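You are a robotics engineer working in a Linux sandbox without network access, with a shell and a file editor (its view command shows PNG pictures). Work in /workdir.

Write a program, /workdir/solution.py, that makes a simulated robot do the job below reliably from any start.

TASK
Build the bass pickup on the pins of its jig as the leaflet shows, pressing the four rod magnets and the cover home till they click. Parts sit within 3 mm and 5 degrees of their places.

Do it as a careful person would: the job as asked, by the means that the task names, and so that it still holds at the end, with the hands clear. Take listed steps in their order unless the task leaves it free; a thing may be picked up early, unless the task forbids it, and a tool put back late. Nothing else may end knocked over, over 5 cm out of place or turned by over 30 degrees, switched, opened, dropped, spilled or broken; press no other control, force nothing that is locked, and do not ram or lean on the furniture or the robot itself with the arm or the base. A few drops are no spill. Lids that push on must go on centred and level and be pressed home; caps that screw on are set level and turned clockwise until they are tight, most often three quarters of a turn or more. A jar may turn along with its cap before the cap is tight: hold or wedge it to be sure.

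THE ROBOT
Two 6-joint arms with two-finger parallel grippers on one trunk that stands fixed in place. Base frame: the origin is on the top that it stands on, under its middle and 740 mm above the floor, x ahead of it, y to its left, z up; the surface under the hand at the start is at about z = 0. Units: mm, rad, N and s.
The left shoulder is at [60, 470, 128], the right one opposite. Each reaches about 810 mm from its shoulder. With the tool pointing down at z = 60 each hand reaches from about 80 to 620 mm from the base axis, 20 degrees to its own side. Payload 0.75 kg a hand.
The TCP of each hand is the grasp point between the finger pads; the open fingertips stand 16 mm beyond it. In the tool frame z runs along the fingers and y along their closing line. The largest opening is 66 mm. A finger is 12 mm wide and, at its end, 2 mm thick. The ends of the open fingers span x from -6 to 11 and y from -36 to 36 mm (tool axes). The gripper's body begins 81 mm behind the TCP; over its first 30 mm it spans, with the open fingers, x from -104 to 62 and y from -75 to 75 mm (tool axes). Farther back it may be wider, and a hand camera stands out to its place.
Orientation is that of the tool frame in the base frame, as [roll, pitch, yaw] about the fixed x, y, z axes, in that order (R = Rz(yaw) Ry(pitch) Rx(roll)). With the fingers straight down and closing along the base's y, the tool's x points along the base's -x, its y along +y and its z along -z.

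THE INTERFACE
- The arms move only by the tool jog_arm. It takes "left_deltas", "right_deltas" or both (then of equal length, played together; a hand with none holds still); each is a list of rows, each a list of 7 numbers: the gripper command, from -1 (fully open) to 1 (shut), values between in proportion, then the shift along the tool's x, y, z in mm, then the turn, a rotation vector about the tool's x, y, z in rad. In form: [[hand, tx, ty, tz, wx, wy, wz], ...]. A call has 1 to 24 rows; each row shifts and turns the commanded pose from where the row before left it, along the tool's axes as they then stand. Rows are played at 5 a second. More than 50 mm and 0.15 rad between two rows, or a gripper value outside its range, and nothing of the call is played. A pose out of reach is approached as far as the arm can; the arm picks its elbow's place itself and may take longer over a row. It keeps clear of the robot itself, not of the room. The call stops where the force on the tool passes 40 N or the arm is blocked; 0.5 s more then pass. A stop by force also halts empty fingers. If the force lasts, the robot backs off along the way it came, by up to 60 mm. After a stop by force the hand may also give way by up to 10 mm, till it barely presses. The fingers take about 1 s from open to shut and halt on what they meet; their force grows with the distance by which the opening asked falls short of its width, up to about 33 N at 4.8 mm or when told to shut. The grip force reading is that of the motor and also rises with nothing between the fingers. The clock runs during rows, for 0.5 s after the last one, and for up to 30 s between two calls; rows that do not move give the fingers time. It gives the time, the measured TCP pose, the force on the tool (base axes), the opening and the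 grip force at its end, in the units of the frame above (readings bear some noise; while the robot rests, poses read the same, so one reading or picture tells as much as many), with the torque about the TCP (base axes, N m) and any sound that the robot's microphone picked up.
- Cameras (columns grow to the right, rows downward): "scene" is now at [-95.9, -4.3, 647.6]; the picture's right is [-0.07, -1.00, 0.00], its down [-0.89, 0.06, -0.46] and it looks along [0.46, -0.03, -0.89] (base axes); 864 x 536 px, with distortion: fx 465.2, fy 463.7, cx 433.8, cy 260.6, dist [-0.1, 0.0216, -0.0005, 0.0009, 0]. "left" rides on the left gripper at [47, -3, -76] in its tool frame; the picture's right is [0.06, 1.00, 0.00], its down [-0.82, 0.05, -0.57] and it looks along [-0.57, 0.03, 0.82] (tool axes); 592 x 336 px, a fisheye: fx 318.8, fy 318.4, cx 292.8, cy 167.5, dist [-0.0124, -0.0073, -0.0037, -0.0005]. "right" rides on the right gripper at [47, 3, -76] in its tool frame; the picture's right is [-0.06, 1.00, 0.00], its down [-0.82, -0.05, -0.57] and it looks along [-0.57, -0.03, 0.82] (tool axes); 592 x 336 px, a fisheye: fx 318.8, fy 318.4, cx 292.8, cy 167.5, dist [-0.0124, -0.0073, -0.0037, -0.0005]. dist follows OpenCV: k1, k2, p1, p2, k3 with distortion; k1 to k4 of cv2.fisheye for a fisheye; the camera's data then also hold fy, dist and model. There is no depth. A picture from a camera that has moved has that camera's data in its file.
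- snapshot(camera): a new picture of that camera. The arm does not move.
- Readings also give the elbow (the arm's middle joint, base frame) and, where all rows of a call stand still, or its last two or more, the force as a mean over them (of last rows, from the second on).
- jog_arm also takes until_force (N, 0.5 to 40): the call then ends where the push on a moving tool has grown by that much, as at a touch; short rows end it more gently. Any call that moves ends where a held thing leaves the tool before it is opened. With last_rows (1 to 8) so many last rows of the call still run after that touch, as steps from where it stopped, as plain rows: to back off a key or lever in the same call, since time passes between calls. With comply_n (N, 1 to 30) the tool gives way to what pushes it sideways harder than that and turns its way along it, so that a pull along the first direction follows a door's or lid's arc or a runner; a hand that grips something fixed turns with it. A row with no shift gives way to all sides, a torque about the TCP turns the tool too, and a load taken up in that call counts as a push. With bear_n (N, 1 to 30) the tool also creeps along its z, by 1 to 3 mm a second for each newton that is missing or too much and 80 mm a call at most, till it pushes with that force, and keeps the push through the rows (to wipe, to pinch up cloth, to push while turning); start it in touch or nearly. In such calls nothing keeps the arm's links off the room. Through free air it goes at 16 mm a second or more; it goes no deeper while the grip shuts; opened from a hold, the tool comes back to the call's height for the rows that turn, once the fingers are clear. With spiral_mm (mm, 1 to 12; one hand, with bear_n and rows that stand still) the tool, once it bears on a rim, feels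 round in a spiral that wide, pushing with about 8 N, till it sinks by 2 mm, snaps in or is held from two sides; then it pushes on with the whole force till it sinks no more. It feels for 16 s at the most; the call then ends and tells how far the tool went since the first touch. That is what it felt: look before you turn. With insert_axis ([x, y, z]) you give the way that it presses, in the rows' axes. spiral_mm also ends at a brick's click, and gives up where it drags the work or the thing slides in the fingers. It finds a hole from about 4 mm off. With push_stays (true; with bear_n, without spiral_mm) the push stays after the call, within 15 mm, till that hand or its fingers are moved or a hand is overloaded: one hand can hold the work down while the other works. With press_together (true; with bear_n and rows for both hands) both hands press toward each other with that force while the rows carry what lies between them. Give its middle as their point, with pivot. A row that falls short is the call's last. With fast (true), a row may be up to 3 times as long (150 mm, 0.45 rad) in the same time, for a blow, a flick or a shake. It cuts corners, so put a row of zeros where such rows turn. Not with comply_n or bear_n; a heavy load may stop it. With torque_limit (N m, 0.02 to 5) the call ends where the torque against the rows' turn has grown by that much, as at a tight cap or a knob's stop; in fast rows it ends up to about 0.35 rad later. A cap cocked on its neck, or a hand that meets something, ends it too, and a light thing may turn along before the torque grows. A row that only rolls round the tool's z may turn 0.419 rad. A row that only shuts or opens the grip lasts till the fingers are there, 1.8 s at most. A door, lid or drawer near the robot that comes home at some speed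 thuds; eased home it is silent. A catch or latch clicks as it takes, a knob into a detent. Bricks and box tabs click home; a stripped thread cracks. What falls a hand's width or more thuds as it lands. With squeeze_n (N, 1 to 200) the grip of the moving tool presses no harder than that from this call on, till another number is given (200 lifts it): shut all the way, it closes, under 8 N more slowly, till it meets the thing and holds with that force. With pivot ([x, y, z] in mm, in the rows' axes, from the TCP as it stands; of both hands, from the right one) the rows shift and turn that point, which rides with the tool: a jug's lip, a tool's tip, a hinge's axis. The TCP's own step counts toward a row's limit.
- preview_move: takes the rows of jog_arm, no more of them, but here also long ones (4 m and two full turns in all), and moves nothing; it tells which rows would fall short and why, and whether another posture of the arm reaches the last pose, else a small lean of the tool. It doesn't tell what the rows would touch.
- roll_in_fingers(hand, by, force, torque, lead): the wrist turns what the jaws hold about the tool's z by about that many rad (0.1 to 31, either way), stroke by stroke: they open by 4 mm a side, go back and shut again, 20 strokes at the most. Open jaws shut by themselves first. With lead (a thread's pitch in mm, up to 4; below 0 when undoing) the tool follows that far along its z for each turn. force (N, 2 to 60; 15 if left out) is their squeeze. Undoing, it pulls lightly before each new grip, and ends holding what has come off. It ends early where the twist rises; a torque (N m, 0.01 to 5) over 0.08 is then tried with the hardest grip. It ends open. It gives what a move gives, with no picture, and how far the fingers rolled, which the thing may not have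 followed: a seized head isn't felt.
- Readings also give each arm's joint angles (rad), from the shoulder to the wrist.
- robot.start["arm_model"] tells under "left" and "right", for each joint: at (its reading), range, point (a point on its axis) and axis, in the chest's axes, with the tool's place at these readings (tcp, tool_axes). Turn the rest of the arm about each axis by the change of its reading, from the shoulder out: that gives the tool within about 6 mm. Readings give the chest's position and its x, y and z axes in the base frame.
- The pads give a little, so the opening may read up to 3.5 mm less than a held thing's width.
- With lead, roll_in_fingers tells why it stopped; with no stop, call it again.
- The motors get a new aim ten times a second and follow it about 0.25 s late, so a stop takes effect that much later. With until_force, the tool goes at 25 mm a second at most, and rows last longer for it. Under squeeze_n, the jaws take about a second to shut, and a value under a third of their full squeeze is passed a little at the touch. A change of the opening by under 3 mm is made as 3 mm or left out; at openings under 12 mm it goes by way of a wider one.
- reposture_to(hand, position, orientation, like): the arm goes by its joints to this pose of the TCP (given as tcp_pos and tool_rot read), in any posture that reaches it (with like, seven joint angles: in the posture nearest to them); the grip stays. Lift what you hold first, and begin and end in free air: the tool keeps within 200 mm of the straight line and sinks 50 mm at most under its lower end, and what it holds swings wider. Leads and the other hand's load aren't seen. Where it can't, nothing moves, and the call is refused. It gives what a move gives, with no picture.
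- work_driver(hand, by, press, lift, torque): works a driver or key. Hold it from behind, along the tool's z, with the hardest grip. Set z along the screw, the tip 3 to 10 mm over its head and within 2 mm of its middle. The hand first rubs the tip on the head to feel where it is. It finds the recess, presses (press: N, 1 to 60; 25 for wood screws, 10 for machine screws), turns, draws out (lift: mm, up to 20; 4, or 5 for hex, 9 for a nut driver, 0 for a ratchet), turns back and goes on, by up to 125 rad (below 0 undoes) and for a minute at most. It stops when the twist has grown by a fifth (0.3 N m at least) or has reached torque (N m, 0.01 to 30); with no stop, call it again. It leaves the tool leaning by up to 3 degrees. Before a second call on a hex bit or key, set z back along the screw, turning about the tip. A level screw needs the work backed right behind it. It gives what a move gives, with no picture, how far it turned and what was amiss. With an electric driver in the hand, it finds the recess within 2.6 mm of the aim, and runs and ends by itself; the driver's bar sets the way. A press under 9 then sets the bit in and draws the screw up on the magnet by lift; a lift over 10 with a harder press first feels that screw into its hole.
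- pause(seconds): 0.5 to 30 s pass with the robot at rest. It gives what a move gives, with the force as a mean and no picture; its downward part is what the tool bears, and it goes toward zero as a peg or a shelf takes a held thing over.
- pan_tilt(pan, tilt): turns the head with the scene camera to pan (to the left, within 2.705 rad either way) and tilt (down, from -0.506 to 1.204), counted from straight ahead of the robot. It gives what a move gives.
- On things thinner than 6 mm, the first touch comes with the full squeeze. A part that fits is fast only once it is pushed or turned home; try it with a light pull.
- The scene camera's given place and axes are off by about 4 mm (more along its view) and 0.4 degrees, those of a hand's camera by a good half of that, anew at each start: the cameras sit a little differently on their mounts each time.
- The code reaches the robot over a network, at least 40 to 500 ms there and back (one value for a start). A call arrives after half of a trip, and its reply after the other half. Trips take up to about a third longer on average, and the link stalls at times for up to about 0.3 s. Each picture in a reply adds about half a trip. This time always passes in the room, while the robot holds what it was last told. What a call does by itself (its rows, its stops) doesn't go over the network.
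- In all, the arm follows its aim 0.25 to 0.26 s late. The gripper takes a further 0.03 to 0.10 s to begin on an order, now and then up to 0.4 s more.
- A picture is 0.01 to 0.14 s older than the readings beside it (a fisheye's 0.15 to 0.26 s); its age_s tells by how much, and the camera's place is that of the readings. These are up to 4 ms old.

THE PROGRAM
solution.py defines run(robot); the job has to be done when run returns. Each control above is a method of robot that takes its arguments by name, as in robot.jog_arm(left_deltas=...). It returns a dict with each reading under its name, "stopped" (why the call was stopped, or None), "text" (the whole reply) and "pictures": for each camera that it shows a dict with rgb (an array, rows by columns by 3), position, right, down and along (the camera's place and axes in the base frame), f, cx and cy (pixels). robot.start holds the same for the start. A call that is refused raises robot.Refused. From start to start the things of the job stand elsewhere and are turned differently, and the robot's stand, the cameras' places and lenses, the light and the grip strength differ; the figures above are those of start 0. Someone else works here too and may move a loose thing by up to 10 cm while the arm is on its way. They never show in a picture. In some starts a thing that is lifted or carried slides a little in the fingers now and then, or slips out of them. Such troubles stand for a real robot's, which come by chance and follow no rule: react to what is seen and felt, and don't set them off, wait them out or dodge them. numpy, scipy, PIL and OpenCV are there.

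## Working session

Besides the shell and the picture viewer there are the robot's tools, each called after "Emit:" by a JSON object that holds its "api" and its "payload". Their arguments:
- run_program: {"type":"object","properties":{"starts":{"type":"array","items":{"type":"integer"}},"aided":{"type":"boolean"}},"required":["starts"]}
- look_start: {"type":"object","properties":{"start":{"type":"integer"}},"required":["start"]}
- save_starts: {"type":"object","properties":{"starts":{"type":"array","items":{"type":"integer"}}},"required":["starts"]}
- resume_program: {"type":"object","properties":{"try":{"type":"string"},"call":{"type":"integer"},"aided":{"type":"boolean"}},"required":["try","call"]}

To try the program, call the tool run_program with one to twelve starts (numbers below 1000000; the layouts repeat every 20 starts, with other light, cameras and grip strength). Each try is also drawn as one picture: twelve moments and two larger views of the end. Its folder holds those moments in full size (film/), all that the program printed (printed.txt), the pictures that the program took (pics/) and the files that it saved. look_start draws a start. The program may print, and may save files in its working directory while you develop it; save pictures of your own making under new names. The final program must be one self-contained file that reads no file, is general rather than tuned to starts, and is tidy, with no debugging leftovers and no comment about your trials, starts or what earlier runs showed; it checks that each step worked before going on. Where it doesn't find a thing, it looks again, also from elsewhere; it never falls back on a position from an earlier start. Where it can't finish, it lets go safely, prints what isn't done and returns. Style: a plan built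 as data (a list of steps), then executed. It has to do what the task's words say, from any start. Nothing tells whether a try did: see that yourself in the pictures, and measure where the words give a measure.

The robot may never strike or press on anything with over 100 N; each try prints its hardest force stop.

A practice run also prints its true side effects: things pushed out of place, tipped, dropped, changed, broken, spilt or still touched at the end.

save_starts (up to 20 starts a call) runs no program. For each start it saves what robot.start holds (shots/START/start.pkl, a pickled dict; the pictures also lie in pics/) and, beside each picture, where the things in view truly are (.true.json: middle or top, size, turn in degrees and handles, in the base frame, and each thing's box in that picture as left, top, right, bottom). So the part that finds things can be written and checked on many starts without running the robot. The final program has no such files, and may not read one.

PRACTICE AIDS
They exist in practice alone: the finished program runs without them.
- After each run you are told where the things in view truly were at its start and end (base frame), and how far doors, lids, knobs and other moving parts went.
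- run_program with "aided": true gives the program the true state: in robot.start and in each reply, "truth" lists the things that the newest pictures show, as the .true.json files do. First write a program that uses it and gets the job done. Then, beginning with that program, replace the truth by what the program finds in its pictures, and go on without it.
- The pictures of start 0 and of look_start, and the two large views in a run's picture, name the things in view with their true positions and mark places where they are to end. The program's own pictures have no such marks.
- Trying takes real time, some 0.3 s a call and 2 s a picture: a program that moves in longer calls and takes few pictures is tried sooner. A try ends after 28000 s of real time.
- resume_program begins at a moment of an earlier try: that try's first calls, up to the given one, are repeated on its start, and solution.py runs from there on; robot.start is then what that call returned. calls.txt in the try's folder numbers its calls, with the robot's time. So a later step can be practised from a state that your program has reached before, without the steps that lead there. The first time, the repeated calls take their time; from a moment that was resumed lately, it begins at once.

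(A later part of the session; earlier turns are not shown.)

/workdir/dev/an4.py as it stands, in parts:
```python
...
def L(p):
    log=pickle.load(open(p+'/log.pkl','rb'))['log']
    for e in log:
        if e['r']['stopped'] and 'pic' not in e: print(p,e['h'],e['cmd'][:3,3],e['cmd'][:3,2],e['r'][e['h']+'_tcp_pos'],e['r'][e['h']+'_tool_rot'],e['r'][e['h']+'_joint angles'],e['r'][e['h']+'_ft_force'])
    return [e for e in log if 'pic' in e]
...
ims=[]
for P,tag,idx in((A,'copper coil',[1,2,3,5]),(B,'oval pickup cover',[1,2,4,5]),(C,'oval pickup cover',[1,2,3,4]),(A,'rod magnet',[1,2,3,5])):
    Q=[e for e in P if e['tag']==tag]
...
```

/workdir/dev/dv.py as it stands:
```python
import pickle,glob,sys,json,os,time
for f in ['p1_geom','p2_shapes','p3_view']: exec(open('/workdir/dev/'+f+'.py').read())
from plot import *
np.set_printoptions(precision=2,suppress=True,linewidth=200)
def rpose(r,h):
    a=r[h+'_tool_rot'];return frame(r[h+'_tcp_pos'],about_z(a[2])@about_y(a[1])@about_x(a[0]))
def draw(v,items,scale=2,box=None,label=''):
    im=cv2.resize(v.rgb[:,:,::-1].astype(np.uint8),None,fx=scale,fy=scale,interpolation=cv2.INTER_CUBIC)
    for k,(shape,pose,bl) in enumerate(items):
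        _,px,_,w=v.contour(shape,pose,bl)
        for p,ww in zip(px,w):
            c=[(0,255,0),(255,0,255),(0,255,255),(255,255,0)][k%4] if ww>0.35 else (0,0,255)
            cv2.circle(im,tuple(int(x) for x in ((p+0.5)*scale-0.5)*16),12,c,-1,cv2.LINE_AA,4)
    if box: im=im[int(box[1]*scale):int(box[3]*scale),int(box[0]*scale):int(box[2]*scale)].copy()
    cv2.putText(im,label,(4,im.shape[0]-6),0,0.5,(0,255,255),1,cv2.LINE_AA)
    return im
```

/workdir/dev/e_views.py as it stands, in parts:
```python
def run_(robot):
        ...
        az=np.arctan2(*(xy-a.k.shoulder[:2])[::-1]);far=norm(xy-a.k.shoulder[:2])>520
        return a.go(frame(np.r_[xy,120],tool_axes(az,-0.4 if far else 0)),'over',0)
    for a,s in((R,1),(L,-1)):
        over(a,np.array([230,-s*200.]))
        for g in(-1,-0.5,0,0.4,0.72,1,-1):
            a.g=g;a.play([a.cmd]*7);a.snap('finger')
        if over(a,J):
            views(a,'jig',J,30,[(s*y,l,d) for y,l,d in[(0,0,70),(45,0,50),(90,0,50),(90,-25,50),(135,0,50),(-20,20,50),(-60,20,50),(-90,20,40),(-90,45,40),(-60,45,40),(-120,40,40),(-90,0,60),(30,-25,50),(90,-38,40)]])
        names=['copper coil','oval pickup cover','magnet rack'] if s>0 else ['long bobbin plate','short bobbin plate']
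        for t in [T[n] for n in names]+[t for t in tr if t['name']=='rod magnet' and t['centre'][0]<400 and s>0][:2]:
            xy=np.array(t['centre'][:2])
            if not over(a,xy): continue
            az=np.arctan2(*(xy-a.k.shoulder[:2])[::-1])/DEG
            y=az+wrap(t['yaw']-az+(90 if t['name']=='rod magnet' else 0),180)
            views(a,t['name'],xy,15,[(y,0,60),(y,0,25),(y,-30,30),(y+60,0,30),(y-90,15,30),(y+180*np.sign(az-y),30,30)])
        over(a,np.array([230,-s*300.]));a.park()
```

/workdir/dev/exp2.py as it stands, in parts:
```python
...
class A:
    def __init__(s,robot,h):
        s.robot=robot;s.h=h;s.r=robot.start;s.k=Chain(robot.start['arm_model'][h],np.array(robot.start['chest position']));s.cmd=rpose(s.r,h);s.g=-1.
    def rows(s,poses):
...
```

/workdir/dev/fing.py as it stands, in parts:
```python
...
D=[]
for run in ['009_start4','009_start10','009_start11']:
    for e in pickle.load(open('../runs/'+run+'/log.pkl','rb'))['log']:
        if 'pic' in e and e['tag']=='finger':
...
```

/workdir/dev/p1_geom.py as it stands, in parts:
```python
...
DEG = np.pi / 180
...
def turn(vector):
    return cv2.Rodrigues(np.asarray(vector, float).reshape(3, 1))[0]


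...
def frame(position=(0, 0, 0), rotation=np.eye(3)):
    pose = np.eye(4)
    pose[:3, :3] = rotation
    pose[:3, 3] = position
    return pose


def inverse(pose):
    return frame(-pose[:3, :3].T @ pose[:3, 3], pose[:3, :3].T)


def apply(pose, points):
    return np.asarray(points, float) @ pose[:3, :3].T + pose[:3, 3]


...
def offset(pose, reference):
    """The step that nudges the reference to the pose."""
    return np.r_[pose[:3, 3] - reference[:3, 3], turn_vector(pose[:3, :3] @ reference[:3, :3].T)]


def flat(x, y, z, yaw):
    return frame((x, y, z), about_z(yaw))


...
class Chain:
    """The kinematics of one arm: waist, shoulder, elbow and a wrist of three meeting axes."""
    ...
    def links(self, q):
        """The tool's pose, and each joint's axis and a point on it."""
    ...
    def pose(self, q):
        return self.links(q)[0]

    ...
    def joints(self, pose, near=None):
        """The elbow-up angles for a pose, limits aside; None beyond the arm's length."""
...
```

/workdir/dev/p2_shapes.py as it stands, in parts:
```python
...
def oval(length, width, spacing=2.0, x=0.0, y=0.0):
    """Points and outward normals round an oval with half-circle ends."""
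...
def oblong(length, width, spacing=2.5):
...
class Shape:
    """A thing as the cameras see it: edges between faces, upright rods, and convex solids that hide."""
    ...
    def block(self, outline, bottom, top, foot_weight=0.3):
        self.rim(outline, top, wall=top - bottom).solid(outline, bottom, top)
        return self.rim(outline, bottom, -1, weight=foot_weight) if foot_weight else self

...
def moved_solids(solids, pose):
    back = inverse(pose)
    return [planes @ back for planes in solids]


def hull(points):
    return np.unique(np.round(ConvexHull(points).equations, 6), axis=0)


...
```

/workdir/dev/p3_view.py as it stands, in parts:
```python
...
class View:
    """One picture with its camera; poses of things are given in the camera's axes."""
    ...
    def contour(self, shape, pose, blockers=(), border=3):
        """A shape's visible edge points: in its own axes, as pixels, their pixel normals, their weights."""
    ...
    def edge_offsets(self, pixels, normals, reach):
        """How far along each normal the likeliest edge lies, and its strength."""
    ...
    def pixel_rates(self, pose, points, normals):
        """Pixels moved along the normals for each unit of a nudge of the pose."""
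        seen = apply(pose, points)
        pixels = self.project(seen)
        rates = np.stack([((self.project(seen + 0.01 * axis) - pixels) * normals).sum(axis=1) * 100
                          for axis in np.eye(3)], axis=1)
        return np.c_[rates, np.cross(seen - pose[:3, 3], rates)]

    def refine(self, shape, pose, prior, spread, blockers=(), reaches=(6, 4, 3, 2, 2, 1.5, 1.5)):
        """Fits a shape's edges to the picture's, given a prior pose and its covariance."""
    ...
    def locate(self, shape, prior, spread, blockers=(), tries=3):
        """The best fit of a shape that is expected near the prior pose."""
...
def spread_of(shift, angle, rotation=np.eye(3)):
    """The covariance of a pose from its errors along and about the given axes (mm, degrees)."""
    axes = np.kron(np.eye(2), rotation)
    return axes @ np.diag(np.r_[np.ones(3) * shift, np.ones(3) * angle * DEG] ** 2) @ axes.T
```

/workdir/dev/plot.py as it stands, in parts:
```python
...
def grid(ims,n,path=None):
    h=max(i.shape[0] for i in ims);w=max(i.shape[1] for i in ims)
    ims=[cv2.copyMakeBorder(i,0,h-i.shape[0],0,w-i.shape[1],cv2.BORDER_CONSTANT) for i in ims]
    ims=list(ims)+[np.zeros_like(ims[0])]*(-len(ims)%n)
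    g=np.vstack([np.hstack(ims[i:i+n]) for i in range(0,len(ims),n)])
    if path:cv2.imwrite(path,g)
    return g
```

View /workdir/v/a.png

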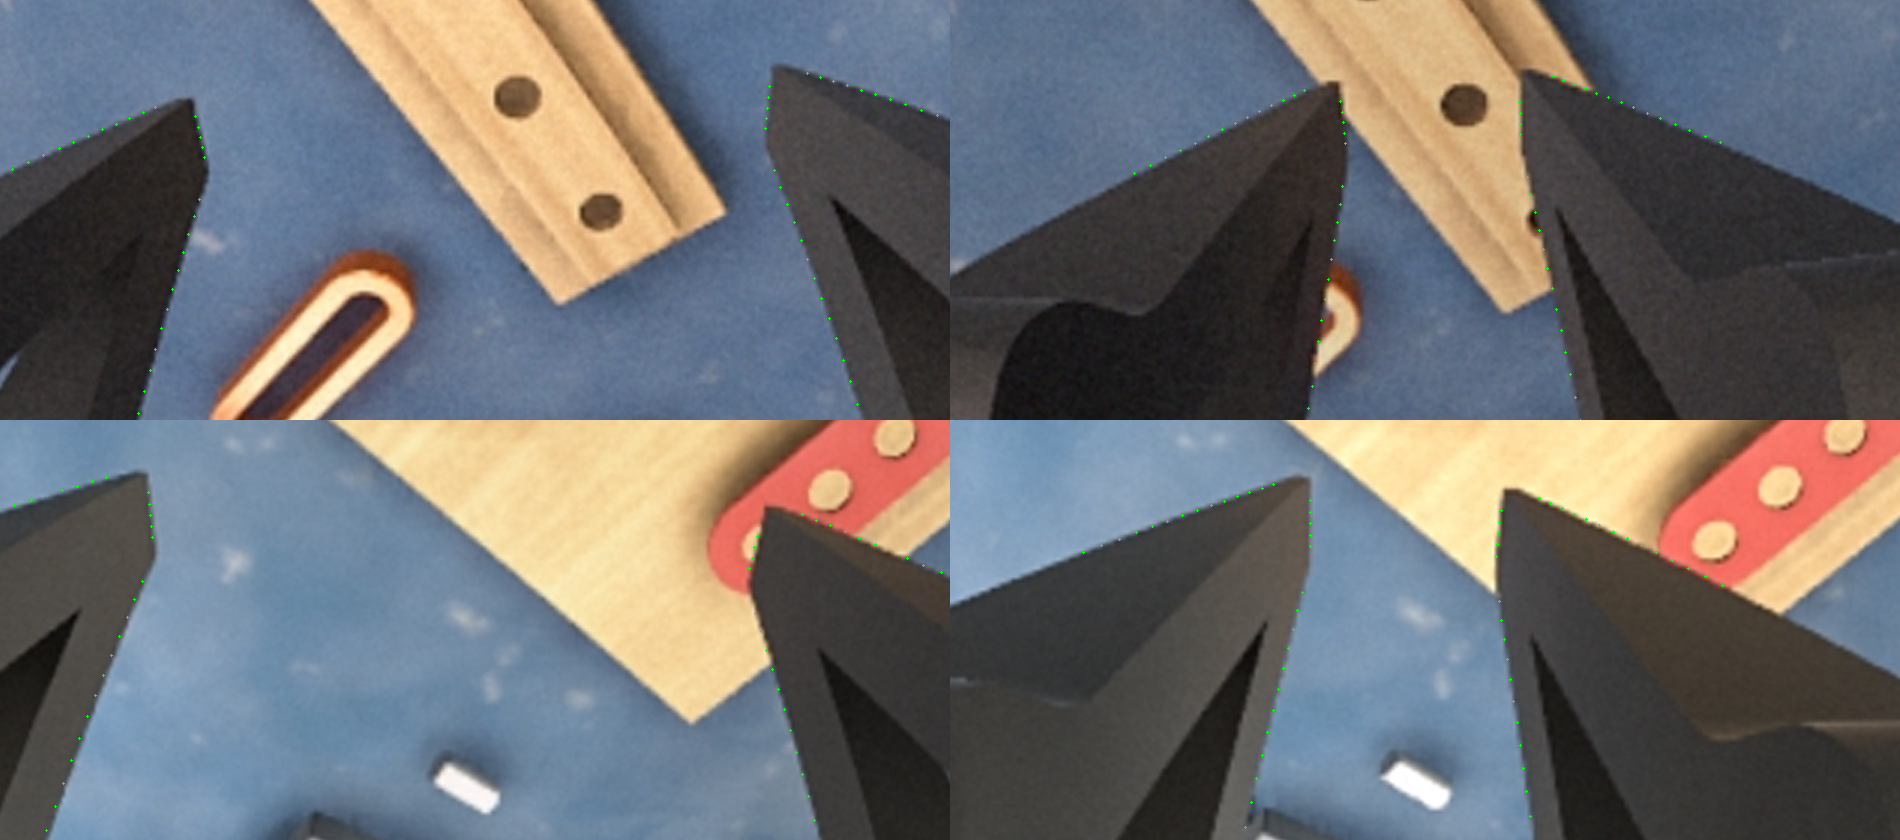

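```bash
cd /workdir/dev; cat > geo.py <<'EOF'
from dv import *
CAL={'009_start10left':[-0.28,1.09,1.47],'009_start10right':[-0.39,-0.94,2.73],'009_start11left':[0.33,-2.15,-1.37],'009_start11right':[2.44,-1.78,-10.89],'009_start4left':[0.24,0.07,-0.06],'009_start4right':[-3.99,-1.02,5.9]}
def fingers(w):
    out=[]
    for s in(1,-1):
        P=[]
        for d in(0,60):
            for x in(8.3+0.19*d,-1.6-0.35*d):
                for y in(0.1*d*(x<0),2+0.46*d): P.append([x,s*(w/2+y),16-d])
        out.append(hull(np.array(P)))
        out.append(hull(np.array([[x,s*(w/2+y),z] for x in(-25,22) for y in(6,45) for z in(-16,-60)])))
    return out
def fix(outline_fn,*a):
    return outline_fn(*a)
def jig(p):
    L,W,H,bl,bw,bh,px,pd,ph,sx,sy,sd=p
    s=Shape().block(oblong(L,W,L/66.5),0,H,0.15).block(oblong(bl,bw,bl/46.5),H,bh,0)
    for a in(1,-1):
        s.rod(pd,a*px,0,bh+0.5,bh+ph)
        for b in(1,-1): s.rim(oval(sd,sd,sd/5.2,a*sx,b*sy),H+0.3,weight=0.5)
    return s
def plate(L,W,t,pitch,d,ex=0,ed=0,foot=0.3):
    s=Shape().block(oval(L,W,2.0*L/round(L/5)/5*W/W),0,t,foot)
    for k in range(4): s.rim(oval(d,d,d/6.7,(k-1.5)*pitch,0),t,hole=True,wall=2)
    if ex:
        for a in(1,-1): s.rim(oval(ed,ed,ed/4,a*ex,0),t,hole=True,wall=2)
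    return s
MODELS={'jig':(jig,[170,80,10,116,20,30,50,4,6,75,30,8],{6:50.}),
 'long bobbin plate':(lambda p:plate(*p),[112,32,2,19,10,50,4.5],{0:112.,2:2.}),
 'short bobbin plate':(lambda p:plate(*p),[83,26,2,19,10],{3:19.,2:2.}),
 'oval pickup cover':(lambda p:plate(*p),[89,32,15,19,11],{3:19.}),
 'copper coil':(lambda p:Shape().block(oval(p[0],p[1]),0,p[2]).rim(oval(p[3],p[4]),p[2],hole=True,wall=11),[82,25,11,69,12],{0:82.})}
JIG={'009_start4':(314,29),'009_start10':(274,35),'009_start11':(325,-28)}
D=[]
for run in JIG:
    d=pickle.load(open('../runs/'+run+'/log.pkl','rb'))
    tr={t['name']:t for t in [e for e in d['log'] if e['tag']=='scene'][0]['truth']}
    for e in d['log']:
        if 'pic' in e and e['tag'] in MODELS:
            v=View(e['pic']);h=e['h'];tool=rpose(e['r'],h)
            ct=inverse(v.pose)@tool@frame(CAL[run+h])
            if e['tag']=='jig':W=flat(*JIG[run],0,np.pi/2)
            else: t=tr[e['tag']];W=flat(*t['centre'][:2],t['foot_top_z'][0],t['yaw']*DEG)
            pr=ct@inverse(tool)@W
            D.append(dict(run=run,h=h,tag=e['tag'],v=v,ct=ct,tool=tool,W=W,prior=pr,bl=moved_solids(fingers(66),ct),q=e['r'][h+'_joint angles'],cmd=e['cmd'],model=d['start']['arm_model'][h]))
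if __name__=='__main__':
  for tag,(fn,p,fixed) in MODELS.items():
    p=np.array(p,float);S=[d for d in D if d['tag']==tag];sp=spread_of(8,4)
    t0=time.time()
    for d in S: d['fit']=d['v'].locate(fn(p),d['prior'],sp,d['bl'])
    print(tag,len(S),'t',(time.time()-t0)/len(S))
    for it in range(8):
        sh=fn(p);H=np.eye(len(p))*0.02;g=np.zeros(len(p))
        if it in(2,4):
            for d in S: d['fit']=d['v'].locate(sh,d['prior'],sp,d['bl'])
        var=[fn(p+1e-4*e) for e in np.eye(len(p))]
        for d in S:
            v=d['v'];d['fit']=f=v.refine(sh,d['fit'].pose,d['prior'],sp,d['bl'],(4,3,2))
            if f.match<0.3 and it>2: continue
            X,px,n,w=v.contour(sh,f.pose,d['bl']);rc=4 if it<4 else 2
            off,st=v.edge_offsets(px,n,rc);A=v.pixel_rates(f.pose,X,n);B=[]
            for s2 in var:
                X2,px2,_,_=v.contour(s2,f.pose,d['bl'])
                B.append(((px2-px)*n).sum(1)*1e4 if len(px2)==len(px) and np.abs(px2-px).max()<0.01 else np.zeros(len(px)))
            B=np.array(B).T;ww=w*np.clip((st-2)/10,0,1)/(1+(off/(rc/2.5))**2)**2
            Ai=np.linalg.inv(A.T@(A*ww[:,None])+np.linalg.inv(sp));AB=A.T@(B*ww[:,None])
            H+=B.T@(B*ww[:,None])-AB.T@Ai@AB;g+=B.T@(ww*off)-AB.T@Ai@(A.T@(ww*off))
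        for k,val in fixed.items():H[k,k]+=1e6;g[k]+=1e6*(val-p[k])
        p+=np.linalg.solve(H,g)
    print('   ',p,'\n   match',np.array([d['fit'].match for d in S]))
    MODELS[tag]=(fn,p,fixed)
    grid([draw(d['v'],[(fn(p),d['fit'].pose,d['bl'])],1.5,(120,0,470,250),'%.2f'%d['fit'].match) for d in S[::max(1,len(S)//9)][:9]],3,'../v/g_%s.png'%tag.split()[0])
  pickle.dump([{k:(x if k!='fit' else (x.pose,x.information,x.match)) for k,x in d.items() if k!='v'} for d in D],open('fits.pkl','wb'))
EOF
time python3 geo.py
```

```text
jig 77 t 0.07672835015631341
    [169.42  79.5   11.81 115.17  19.67  30.06  50.     3.5    6.04  73.98  28.97   8.61] 
   match [0.83 0.78 0.92 0.89 0.94 0.93 0.93 0.91 0.9  0.93 0.92 0.82 0.88 0.83 0.8  0.89 0.9  0.9  0.95 0.95 0.94 0.91 0.91 0.93 0.82 0.91 0.92 0.92 0.93 0.91 0.93 0.96 0.94 0.92 0.94 0.94 0.9  0.77 0.88
 0.87 0.92 0.92 0.92 0.92 0.95 0.95 0.93 0.93 0.93 0.92 0.76 0.91 0.9  0.91 0.93 0.91 0.9  0.93 0.89 0.93 0.61 0.94 0.93 0.6  0.89 0.94 0.94 0.92 0.93 0.92 0.96 0.93 0.93 0.92 0.93 0.73 0.9 ]
long bobbin plate 18 t 0.07722620169321696
    [112.    32.06   2.    18.95   9.27  49.84   4.27] 
   match [0.93 0.91 0.86 0.89 0.94 0.94 0.89 0.89 0.83 0.85 0.93 0.93 0.89 0.9  0.86 0.86 0.92 0.9 ]
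short bobbin plate 18 t 0.07053752740224202
    [83.03 26.05  2.   19.    9.92] 
   match [0.92 0.91 0.89 0.9  0.92 0.96 0.93 0.91 0.87 0.87 0.96 0.96 0.93 0.93 0.91 0.9  0.96 0.95]
oval pickup cover 14 t 0.07428959437779017
    [88.61 31.78 14.9  19.   10.2 ] 
   match [0.94 0.96 0.96 0.97 0.95 0.96 0.97 0.98 0.94 0.96 0.9  0.77 0.92 0.96]
copper coil 12 t 0.06704882780710857
    [82.   24.71  9.3  69.   11.84] 
   match [0.92 0.88 0.9  0.95 0.94 0.91 0.88 0.87 0.91 0.97 0.96 0.95]
real	0m43.684s
user	0m43.249s
sys	0m0.644s
```

View /workdir/v/g_jig.png

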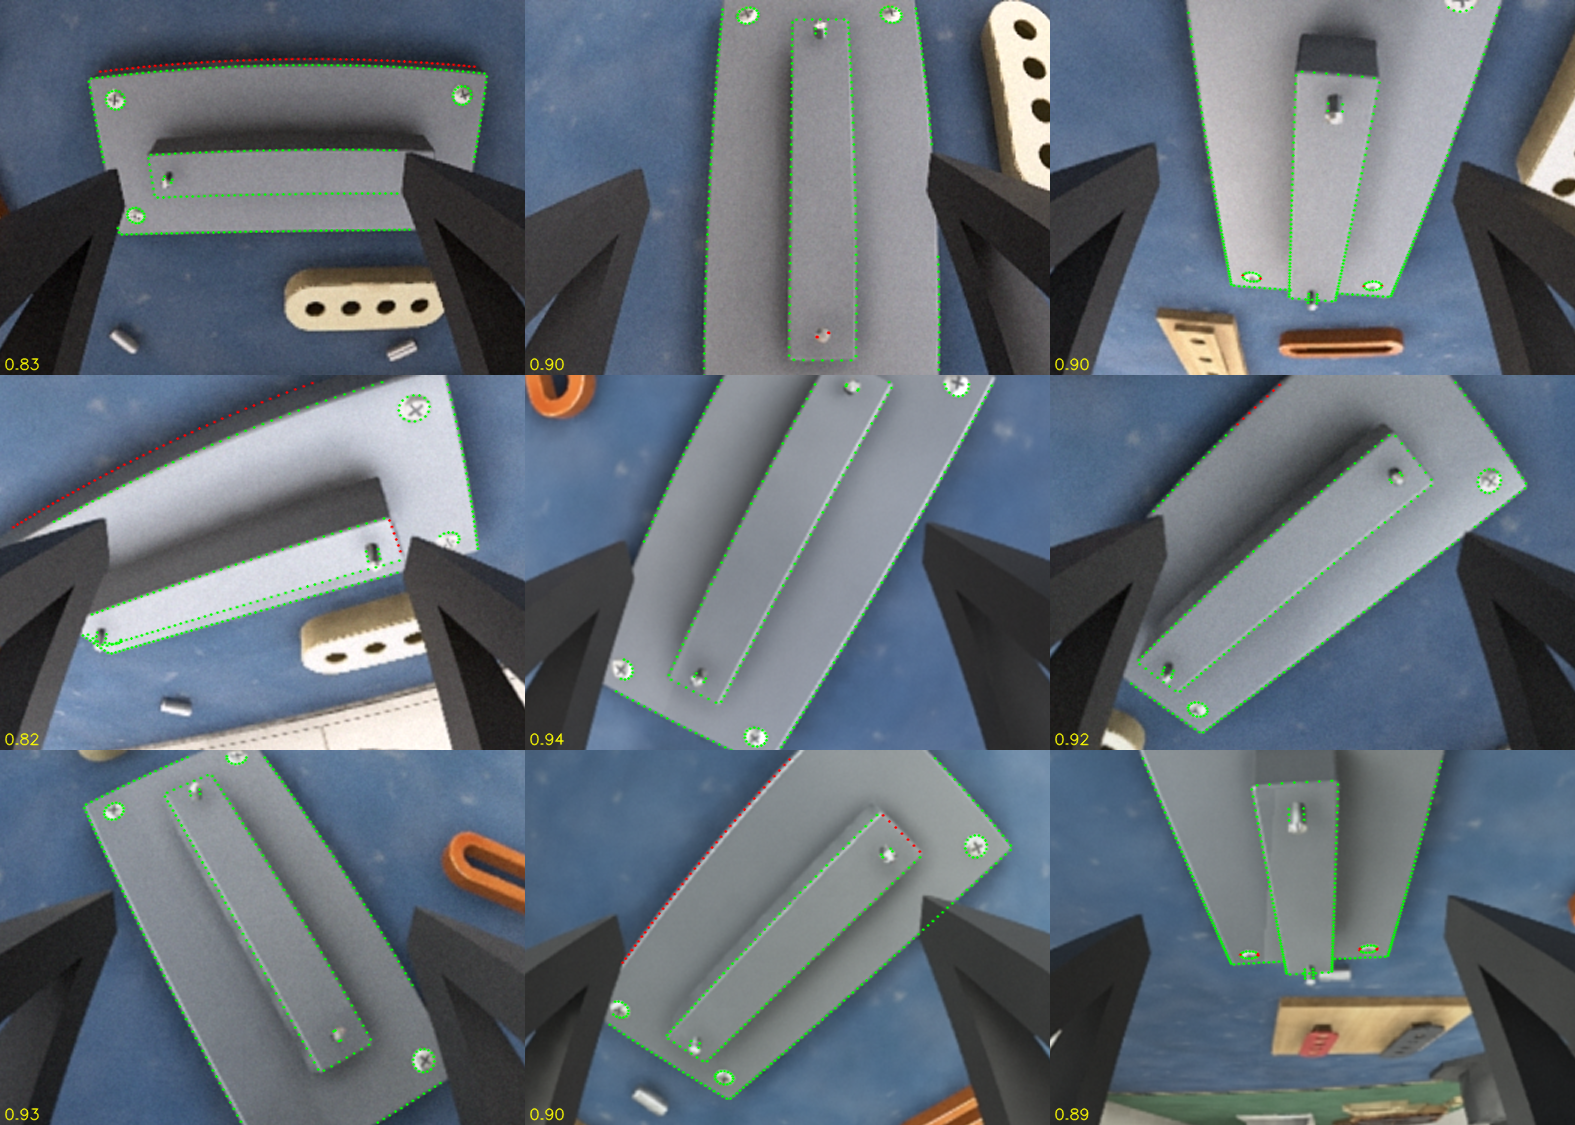

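```bash
cd /workdir/dev; cat > armerr.py <<'EOF'
from dv import *
D=pickle.load(open('fits.pkl','rb'))
np.set_printoptions(precision=1)
for d in D:
    if d['run']!='009_start4' : continue
    true=d['W']@inverse(d['fit'][0])@d['ct']
    o=offset(true,d['tool']);k=Chain(d['model'],np.array([0,0,128.]))
    q=k.joints(d['tool']);qt=k.joints(true,q)
    if d['tag']=='jig' or d['tag'][0] in 'lc': print(d['h'][0],d['tag'][:4],'q',q,'err',o[:3],o[3:]/DEG,'dq',(qt-q)/DEG if qt is not None else None)
EOF
python3 armerr.py
```

```text
r jig q [ 1.1  0.7  0.8 -0.   1.6  1.1] err [-3.6 -8.9 -0. ] [-2.2  0.1  1. ] dq [ 0.3 -0.8  1.4 -0.8  1.4 -0.8]
r jig q [ 1.1  0.7  0.9 -0.   1.5  0.3] err [-2.7 -8.3  0.1] [-2.1  0.1  1. ] dq [ 0.2 -0.5  1.  -0.9  1.5 -0.7]
r jig q [ 1.1  0.7  0.9  0.   1.5 -0.5] err [-2.2 -7.4  0.2] [-2.   0.6  1. ] dq [-0.  -0.1  0.2 -0.4  2.  -1. ]
r jig q [ 1.   0.4  1.6  0.3  0.8 -0.8] err [-4.3 -4.4 -2.2] [-1.7  0.7  1.7] dq [ 0.1  0.2 -0.3 -0.5  2.2 -0.9]
r jig q [ 1.1  0.8  0.8  0.   1.6 -1.3] err [-2.7 -5.7  0.2] [-2.2  0.8  1.2] dq [ 0.1  0.6 -1.1 -0.4  2.9 -1.1]
r jig q [1.  0.9 0.6 0.3 1.7 1.4] err [-4.2 -8.4  0.5] [-2.   0.6  1.8] dq [ 0.1 -0.4  0.7 -0.6  2.1 -1. ]
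r jig q [1.  0.7 1.1 0.3 1.3 2. ] err [-5.5 -7.1 -0.8] [-1.7  0.6  1.8] dq [ 0.1 -0.3  0.4 -0.4  2.1 -1. ]
r jig q [1.  0.6 1.3 0.2 1.  2.5] err [-5.4 -6.3 -2.1] [-2.1  0.7  1.5] dq [ 0.2 -0.   0.  -0.4  2.3 -0.8]
r jig q [0.9 0.4 1.8 1.  0.6 1.8] err [-8.9 -0.8 -0.7] [-0.7  0.7  2.6] dq [ 0.2 -0.  -0.2 -0.7  2.4 -0.5]
r jig q [0.8 0.6 1.4 0.9 1.1 1.5] err [-8.2 -3.3  0.5] [-0.7  0.4  2.6] dq [ 0.3 -0.1 -0.1 -0.8  2.2 -0.5]
r jig q [ 1.1  0.3  1.8 -0.1  0.3 -3. ] err [-2.5 -4.5 -4.9] [-2.7  0.3  0.8] dq [ 0.2  0.2 -0.4  0.   2.7 -1.2]
r jig q [ 1.3  0.4  1.6 -0.4  0.9  0.9] err [-0.9 -8.4 -0.8] [-2.7 -0.5 -0. ] dq [ 0.3 -0.1  0.2 -0.9  2.5 -0.2]
r jig q [ 0.9  0.4  1.8  0.7  0.6 -1.2] err [-5.8 -1.7 -2. ] [-1.   0.7  2.2] dq [ 0.   0.2 -0.4 -0.4  2.2 -0.9]
r copp q [0.9 0.3 1.7 0.  1.2 0.6] err [ 2.8 -8.2  0.3] [-0.6  1.9  1.2] dq [-1.5  0.2 -0.3  1.   1.8 -3.1]
r copp q [0.9 0.3 1.7 0.  1.1 0.6] err [ 2.3 -7.1  0. ] [-1.   1.9  1.2] dq [-1.2  0.5 -0.8  0.8  2.3 -2.8]
r copp q [ 1.1  0.1  2.1 -0.6  0.7  1.3] err [ 7.3 -9.4 -0.6] [-1.3  0.7  0.1] dq [-1.8 -0.2  0.   1.5  0.4 -3.5]
r copp q [ 0.9  0.3  1.7  0.   1.1 -0.5] err [ 2.2 -6.3 -1.8] [-0.6  0.6  1. ] dq [-0.8  0.1  0.2  0.   0.5 -1.8]
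r copp q [0.8 0.3 1.8 0.3 1.  1.9] err [-1.5 -3.7 -1.3] [-1.2  1.1  2. ] dq [-0.2  0.6 -0.9 -0.4  2.3 -1.6]
r copp q [ 1.   0.2  2.  -0.6  0.7 -1.9] err [ 5.9 -6.9 -2.3] [-0.7 -0.3  0.1] dq [-1.1  0.   0.6 -0.7 -0.5 -0.7]
l jig q [ 1.1  0.5  1.2 -0.   1.4  1.1] err [-2.7  5.5 -0.6] [1.4 0.6 0.2] dq [ 0.  -0.1  0.4 -0.1  1.3  0.2]
l jig q [ 1.1  0.5  1.3 -0.   1.4  0.3] err [-2.3  5.5 -0.7] [1.5 0.8 0.2] dq [-0.1  0.1  0.1  0.   1.6  0.1]
l jig q [ 1.   0.5  1.3 -0.   1.3 -0.5] err [-2.2  5.3 -0.6] [1.4 0.9 0.2] dq [-0.1  0.1 -0.   0.1  1.6  0. ]
l jig q [ 0.9  0.3  1.8  0.4  0.8 -0.9] err [-3.2  4.3 -1.9] [ 1.1  1.2 -0.1] dq [-0.2  0.   0.  -0.2  1.6  0.3]
l jig q [ 1.   0.5  1.2  0.   1.4 -1.3] err [-2.1  4.6 -0.5] [1.3 1.  0.1] dq [-0.1  0.2 -0.2  0.1  1.7 -0.1]
l jig q [0.9 0.6 1.1 0.3 1.5 1.2] err [-2.8  5.   0.6] [ 0.9  1.  -0.3] dq [-0.1 -0.3  0.5  0.1  1.2 -0.1]
l jig q [0.9 0.5 1.4 0.3 1.2 1.9] err [-3.8  4.5 -0.6] [ 0.9  1.  -0.2] dq [-0.1 -0.2  0.4  0.1  1.2  0. ]
l jig q [1.  0.4 1.5 0.2 0.9 2.4] err [-3.5  4.6 -1.9] [ 1.1  1.  -0. ] dq [-0.1 -0.1  0.3  0.1  1.3  0.2]
l jig q [0.8 0.3 2.  1.1 0.6 1.6] err [-4.8  2.  -1. ] [ 0.   1.  -0.6] dq [-0.1 -0.2  0.5  0.4  1.  -0.3]
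l jig q [0.7 0.4 1.6 0.9 1.1 1.3] err [-4.5  2.6  1. ] [ 0.3  0.9 -0.6] dq [-0.  -0.3  0.4 -0.   1.   0.1]
l jig q [ 1.1  0.7  1.  -0.   1.5  2.6] err [-2.6  4.6 -0.5] [1.4 0.8 0.2] dq [ 0.   0.1 -0.1  0.   1.6  0.2]
l jig q [ 1.2  0.3  1.8 -0.4  0.8  0.9] err [-0.2  7.2 -2.9] [1.6 0.5 0.8] dq [-0.2  0.   0.3  0.3  1.5 -0.1]
l jig q [ 0.8  0.2  1.9  0.8  0.6 -1.3] err [-4.   2.4 -1.6] [ 0.6  1.4 -0.4] dq [-0.1  0.   0.  -0.3  1.5  0.7]
l long q [ 0.7 -0.1  2.2  0.   1.1 -0.3] err [ 0.9  4.6 -1.5] [1.2 1.  0.3] dq [-0.6  0.7 -0.4 -0.3  1.3 -0.1]
l long q [ 0.8 -0.   2.2  0.   1.  -0.3] err [ 1.   5.1 -0.8] [1.5 1.  0.4] dq [-0.6  0.7 -0.6 -0.5  1.7  0.1]
l long q [ 0.6 -0.3  2.6  0.6  0.5 -1. ] err [ 0.2  2.5 -3.1] [ 0.3  1.4 -0.1] dq [-1.2  0.9 -0.4  0.7  1.4 -1.3]
l long q [ 0.8 -0.   2.2 -0.   1.   0.8] err [ 2.2  6.2 -1. ] [0.7 2.6 0.5] dq [-2.   1.  -1.   1.6  2.3 -2.4]
l long q [ 0.9 -0.   2.2 -0.3  0.9 -1.5] err [ 0.8  5.7 -1. ] [ 2.4 -1.3  0.8] dq [ 0.8  0.5  0.1 -2.7  1.5  2.9]
l long q [ 0.6 -0.2  2.5  0.5  0.5  2.3] err [-1.5  1.3 -2.5] [ 1.3  0.2 -0.1] dq [ 0.7  0.2 -0.1 -2.9  0.2  2.9]
```

```bash
cd /workdir/dev; cat > armerr2.py <<'EOF'
from dv import *
from scipy.optimize import least_squares
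D=[d for d in pickle.load(open('fits.pkl','rb')) if d['tag']=='jig' and d['fit'][2]>0.75]
np.set_printoptions(precision=2)
def feats(k,q):
    T,ax,pt=k.links(q)
    com=apply(T,[-15,0,-110]);g=np.array([0,0,-1.])
    tq=np.array([np.cross(com-p,g)@a for a,p in zip(ax,pt)])
    return tq
for run in sorted(set(d['run'] for d in D)):
    S=[d for d in D if d['run']==run]
    for d in S:
        d['k']=Chain(d['model'],np.array([0,0,128.]));d['qq']=d['k'].joints(d['tool']);d['tq']=feats(d['k'],d['qq'])
    for mode in(0,1):
        def errs(x):
            W=S[0]['W']@flat(x[0],x[1],0,x[2]*DEG);out=[]
            for d in S:
                o=3+(d['h']=='left')*12
                dq=(x[o:o+6]+mode*x[o+6:o+12]*d['tq']/[1,400,300,100,100,15])*DEG
                pred=d['k'].pose(d['qq']+dq);true=W@inverse(d['fit'][0])@d['ct']
                out.append(offset(true,pred))
            return np.array(out)
        s=least_squares(lambda x:np.r_[(errs(x)*[1,1,1,200,200,200]).ravel(),x[3:]*0.3],np.zeros(27))
        E=errs(s.x)*[1,1,1,1/DEG,1/DEG,1/DEG]
        print(run,mode,'jig',s.x[:3],'rms',E.std(0),'max',np.abs(E).max(0));print('   R',s.x[3:9],s.x[9:15]);print('   L',s.x[15:21],s.x[21:27])
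EOF
python3 armerr2.py
```

```text
009_start10 0 jig [-7.11  6.91 -0.23] rms [0.79 0.81 0.35 0.19 0.24 0.12] max [1.85 1.79 0.84 0.39 0.4  0.31]
   R [-0.04  0.49 -0.78 -1.01  2.44  0.17] [ 0. -0.  0.  0. -0. -0.]
   L [-0.12  0.12 -0.07  0.22  0.69 -1.59] [0. 0. 0. 0. 0. 0.]
009_start10 1 jig [-7.05  6.36 -0.28] rms [0.75 0.71 0.29 0.22 0.22 0.11] max [1.71 1.67 0.68 0.48 0.41 0.31]
   R [-0.09  0.63 -2.03 -1.01  2.43  0.18] [ 0.   -0.07  1.15  0.1   0.44 -0.4 ]
   L [-0.19  0.32  1.01  0.24  0.75 -1.73] [ 0.   -0.13 -1.2  -0.12 -0.12 -0.16]
009_start11 0 jig [ 3.37 10.07 -0.03] rms [1.84 2.04 0.58 0.27 0.21 0.15] max [5.06 5.16 1.75 0.56 0.44 0.44]
   R [ 0.98 -2.43  2.08 -1.44 -0.27  1.2 ] [-0.  0. -0.  0. -0. -0.]
   L [ 1.65  0.15 -0.11 -2.23 -0.84  2.18] [0. 0. 0. 0. 0. 0.]
009_start11 1 jig [ 3.16 10.84 -0.18] rms [1.21 1.54 0.52 0.33 0.22 0.17] max [2.66 4.23 1.34 1.1  0.51 0.62]
   R [ 1.04 -4.12 -0.34 -1.21 -0.28  1.57] [-0.    1.32  2.46  2.68  2.46  1.31]
   L [ 1.73  0.28 -0.66 -2.24 -0.82  2.1 ] [-0.   -0.11  0.59 -0.14 -0.2  -0.57]
009_start4 0 jig [ 1.43 -0.17 -0.06] rms [0.72 0.65 0.34 0.13 0.16 0.11] max [1.66 1.69 0.71 0.22 0.41 0.3 ]
   R [ 0.2   0.26 -0.49 -0.55  2.43 -0.69] [-0. -0.  0. -0.  0. -0.]
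   L [-0.25 -0.25  0.56  0.14  1.28 -0.15] [0. 0. 0. 0. 0. 0.]
009_start4 1 jig [ 1.48 -0.2  -0.03] rms [0.73 0.63 0.3  0.12 0.16 0.11] max [1.67 1.73 0.57 0.23 0.39 0.34]
   R [ 0.2   0.47 -0.47 -0.57  2.44 -0.73] [ 0.   -0.16 -0.03 -0.2  -0.13  0.05]
   L [-0.24 -0.15 -0.39  0.14  1.27 -0.11] [ 0.   -0.09  0.98  0.16  0.1   0.33]
```

```bash
cd /workdir/dev; cat > armerr3.py <<'EOF'
from dv import *
from scipy.optimize import least_squares
D=[d for d in pickle.load(open('fits.pkl','rb')) if d['tag']=='jig' and d['fit'][2]>0.8]
np.set_printoptions(precision=2)
for run in sorted(set(d['run'] for d in D)):
    S=[d for d in D if d['run']==run]
    for d in S:
        d['k']=Chain(d['model'],np.array([0,0,128.]));d['qq']=d['k'].joints(d['tool']);d['dir']=np.sign(d['k'].joints(d['cmd'])-d['qq'])
    for mode in(1,):
        def errs(x):
            W=S[0]['W']@flat(x[0],x[1],0,x[2]*DEG);out=[]
            for d in S:
                o=3+(d['h']=='left')*12
                pred=d['k'].pose(d['qq']+x[o:o+6]*DEG);true=W@inverse(d['fit'][0])@d['ct']@frame(x[o+6:o+9],turn(x[o+9:o+12]*DEG))
                out.append(offset(true,pred))
            return np.array(out)
        s=least_squares(lambda x:np.r_[(errs(x)*[1,1,1,200,200,200]).ravel(),x[3:]*np.tile([.3]*6+[.1]*3+[2]*3,2)],np.zeros(27))
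        E=errs(s.x)*[1,1,1,1/DEG,1/DEG,1/DEG]
        print(run,mode,'jig',s.x[:3],'rms',E.std(0),'max',np.abs(E).max(0));print('   R',s.x[3:9],s.x[9:15]);print('   L',s.x[15:21],s.x[21:27])
        if run[-2:]=='11':
            for d,e in zip(S,E): print(d['h'][0],d['qq'],e,'%.2f'%d['fit'][2])
EOF
python3 armerr3.py
```

```text
009_start10 1 jig [-7.22  7.73 -0.3 ] rms [0.24 0.22 0.21 0.08 0.09 0.06] max [0.53 0.56 0.51 0.15 0.19 0.1 ]
   R [-0.04  0.34 -0.67 -0.99  2.54  0.22] [-0.89 -1.08 -0.92  0.16  0.26 -0.01]
   L [-0.01  0.03  0.08  0.27  0.54 -1.57] [ 0.58 -0.01  0.22  0.28 -0.07 -0.04]
009_start11 1 jig [8.32 2.73 0.45] rms [0.24 0.24 0.26 0.14 0.08 0.1 ] max [0.53 0.53 0.8  0.39 0.19 0.39]
   R [ 0.78  0.38 -0.66 -1.61  0.12  0.59] [-2.44 -1.42 10.86  0.19  0.01 -0.01]
   L [ 0.71  0.09  0.03 -2.14 -0.78  1.68] [-0.25 -0.41  0.11  0.04  0.12  0.04]
r [ 1.08  0.57  1.17 -0.    1.44  1.08] [-0.33  0.21 -0.04 -0.22 -0.01 -0.04] 0.90
r [ 1.04  0.55  1.26 -0.01  1.36  0.26] [-0.24  0.11  0.43 -0.2   0.14 -0.1 ] 0.91
r [ 1.01  0.55  1.25 -0.    1.37 -0.55] [-0.14  0.25 -0.19 -0.05  0.11  0.12] 0.93
r [ 0.87  0.31  1.75  0.39  0.81 -0.94] [ 0.53  0.53 -0.33 -0.18  0.04  0.13] 0.91
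r [ 0.98  0.58  1.16 -0.    1.4  -1.36] [-0.14 -0.19 -0.24  0.39 -0.03 -0.01] 0.90
r [0.9  0.68 1.01 0.32 1.57 1.22] [-0.08  0.26  0.32 -0.03 -0.11 -0.04] 0.93
r [0.9  0.53 1.32 0.34 1.21 1.84] [ 0.06 -0.13 -0.09 -0.05 -0.03 -0.02] 0.89
r [0.95 0.44 1.5  0.24 0.96 2.41] [ 0.11 -0.32  0.13  0.   -0.08 -0.  ] 0.93
r [0.7  0.47 1.57 0.88 1.12 1.34] [-0.38  0.06  0.8  -0.11 -0.19 -0.39] 0.94
r [ 1.05  0.69  0.92 -0.    1.52  2.62] [ 0.17 -0.38 -0.18 -0.06  0.06  0.12] 0.93
r [ 0.8   0.25  1.91  0.79  0.65 -1.33] [ 0.44  0.05 -0.04 -0.21  0.    0.06] 0.89
l [ 1.13  0.76  0.77 -0.01  1.61  1.13] [-0.07  0.04 -0.06  0.   -0.04 -0.03] 0.94
l [ 1.1   0.76  0.89 -0.01  1.52  0.31] [ 0.06  0.1  -0.23 -0.04 -0.1  -0.02] 0.94
l [ 1.07  0.76  0.89 -0.01  1.52 -0.5 ] [ 0.27  0.01  0.14 -0.    0.06 -0.01] 0.92
l [ 0.95  0.45  1.54  0.32  0.85 -0.8 ] [-0.26 -0.49  0.01  0.21 -0.02  0.02] 0.93
l [ 1.04  0.8   0.76 -0.01  1.58 -1.3 ] [ 0.04 -0.08  0.18 -0.03  0.04 -0.01] 0.92
l [0.97 0.97 0.47 0.33 1.79 1.37] [ 0.31 -0.22  0.29  0.   -0.   -0.03] 0.96
l [0.97 0.71 1.01 0.32 1.31 1.95] [ 0.19 -0.06 -0.05  0.07  0.03  0.06] 0.93
l [1.01 0.6  1.24 0.2  1.04 2.5 ] [-0.04 -0.15 -0.27  0.11  0.05  0.07] 0.93
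l [0.9  0.41 1.73 0.94 0.58 1.77] [-0.28 -0.11 -0.06 -0.06  0.07 -0.  ] 0.92
l [0.79 0.58 1.38 0.86 1.11 1.47] [-0.05  0.12  0.12 -0.19 -0.12  0.05] 0.93
l [ 0.89  0.38  1.73  0.72  0.64 -1.16] [-0.17  0.39 -0.14 -0.06 -0.07  0.03] 0.90
009_start4 1 jig [ 0.81 -0.73 -0.01] rms [0.31 0.4  0.32 0.11 0.11 0.1 ] max [0.93 0.91 0.78 0.24 0.29 0.25]
   R [ 0.09  0.29 -0.48 -0.43  2.43 -0.87] [-0.17  1.13  0.23 -0.09  0.15  0.02]
   L [-0.24 -0.02  0.3   0.12  1.3  -0.09] [-0.31 -0.53  0.6  -0.06 -0.04 -0.  ]
```

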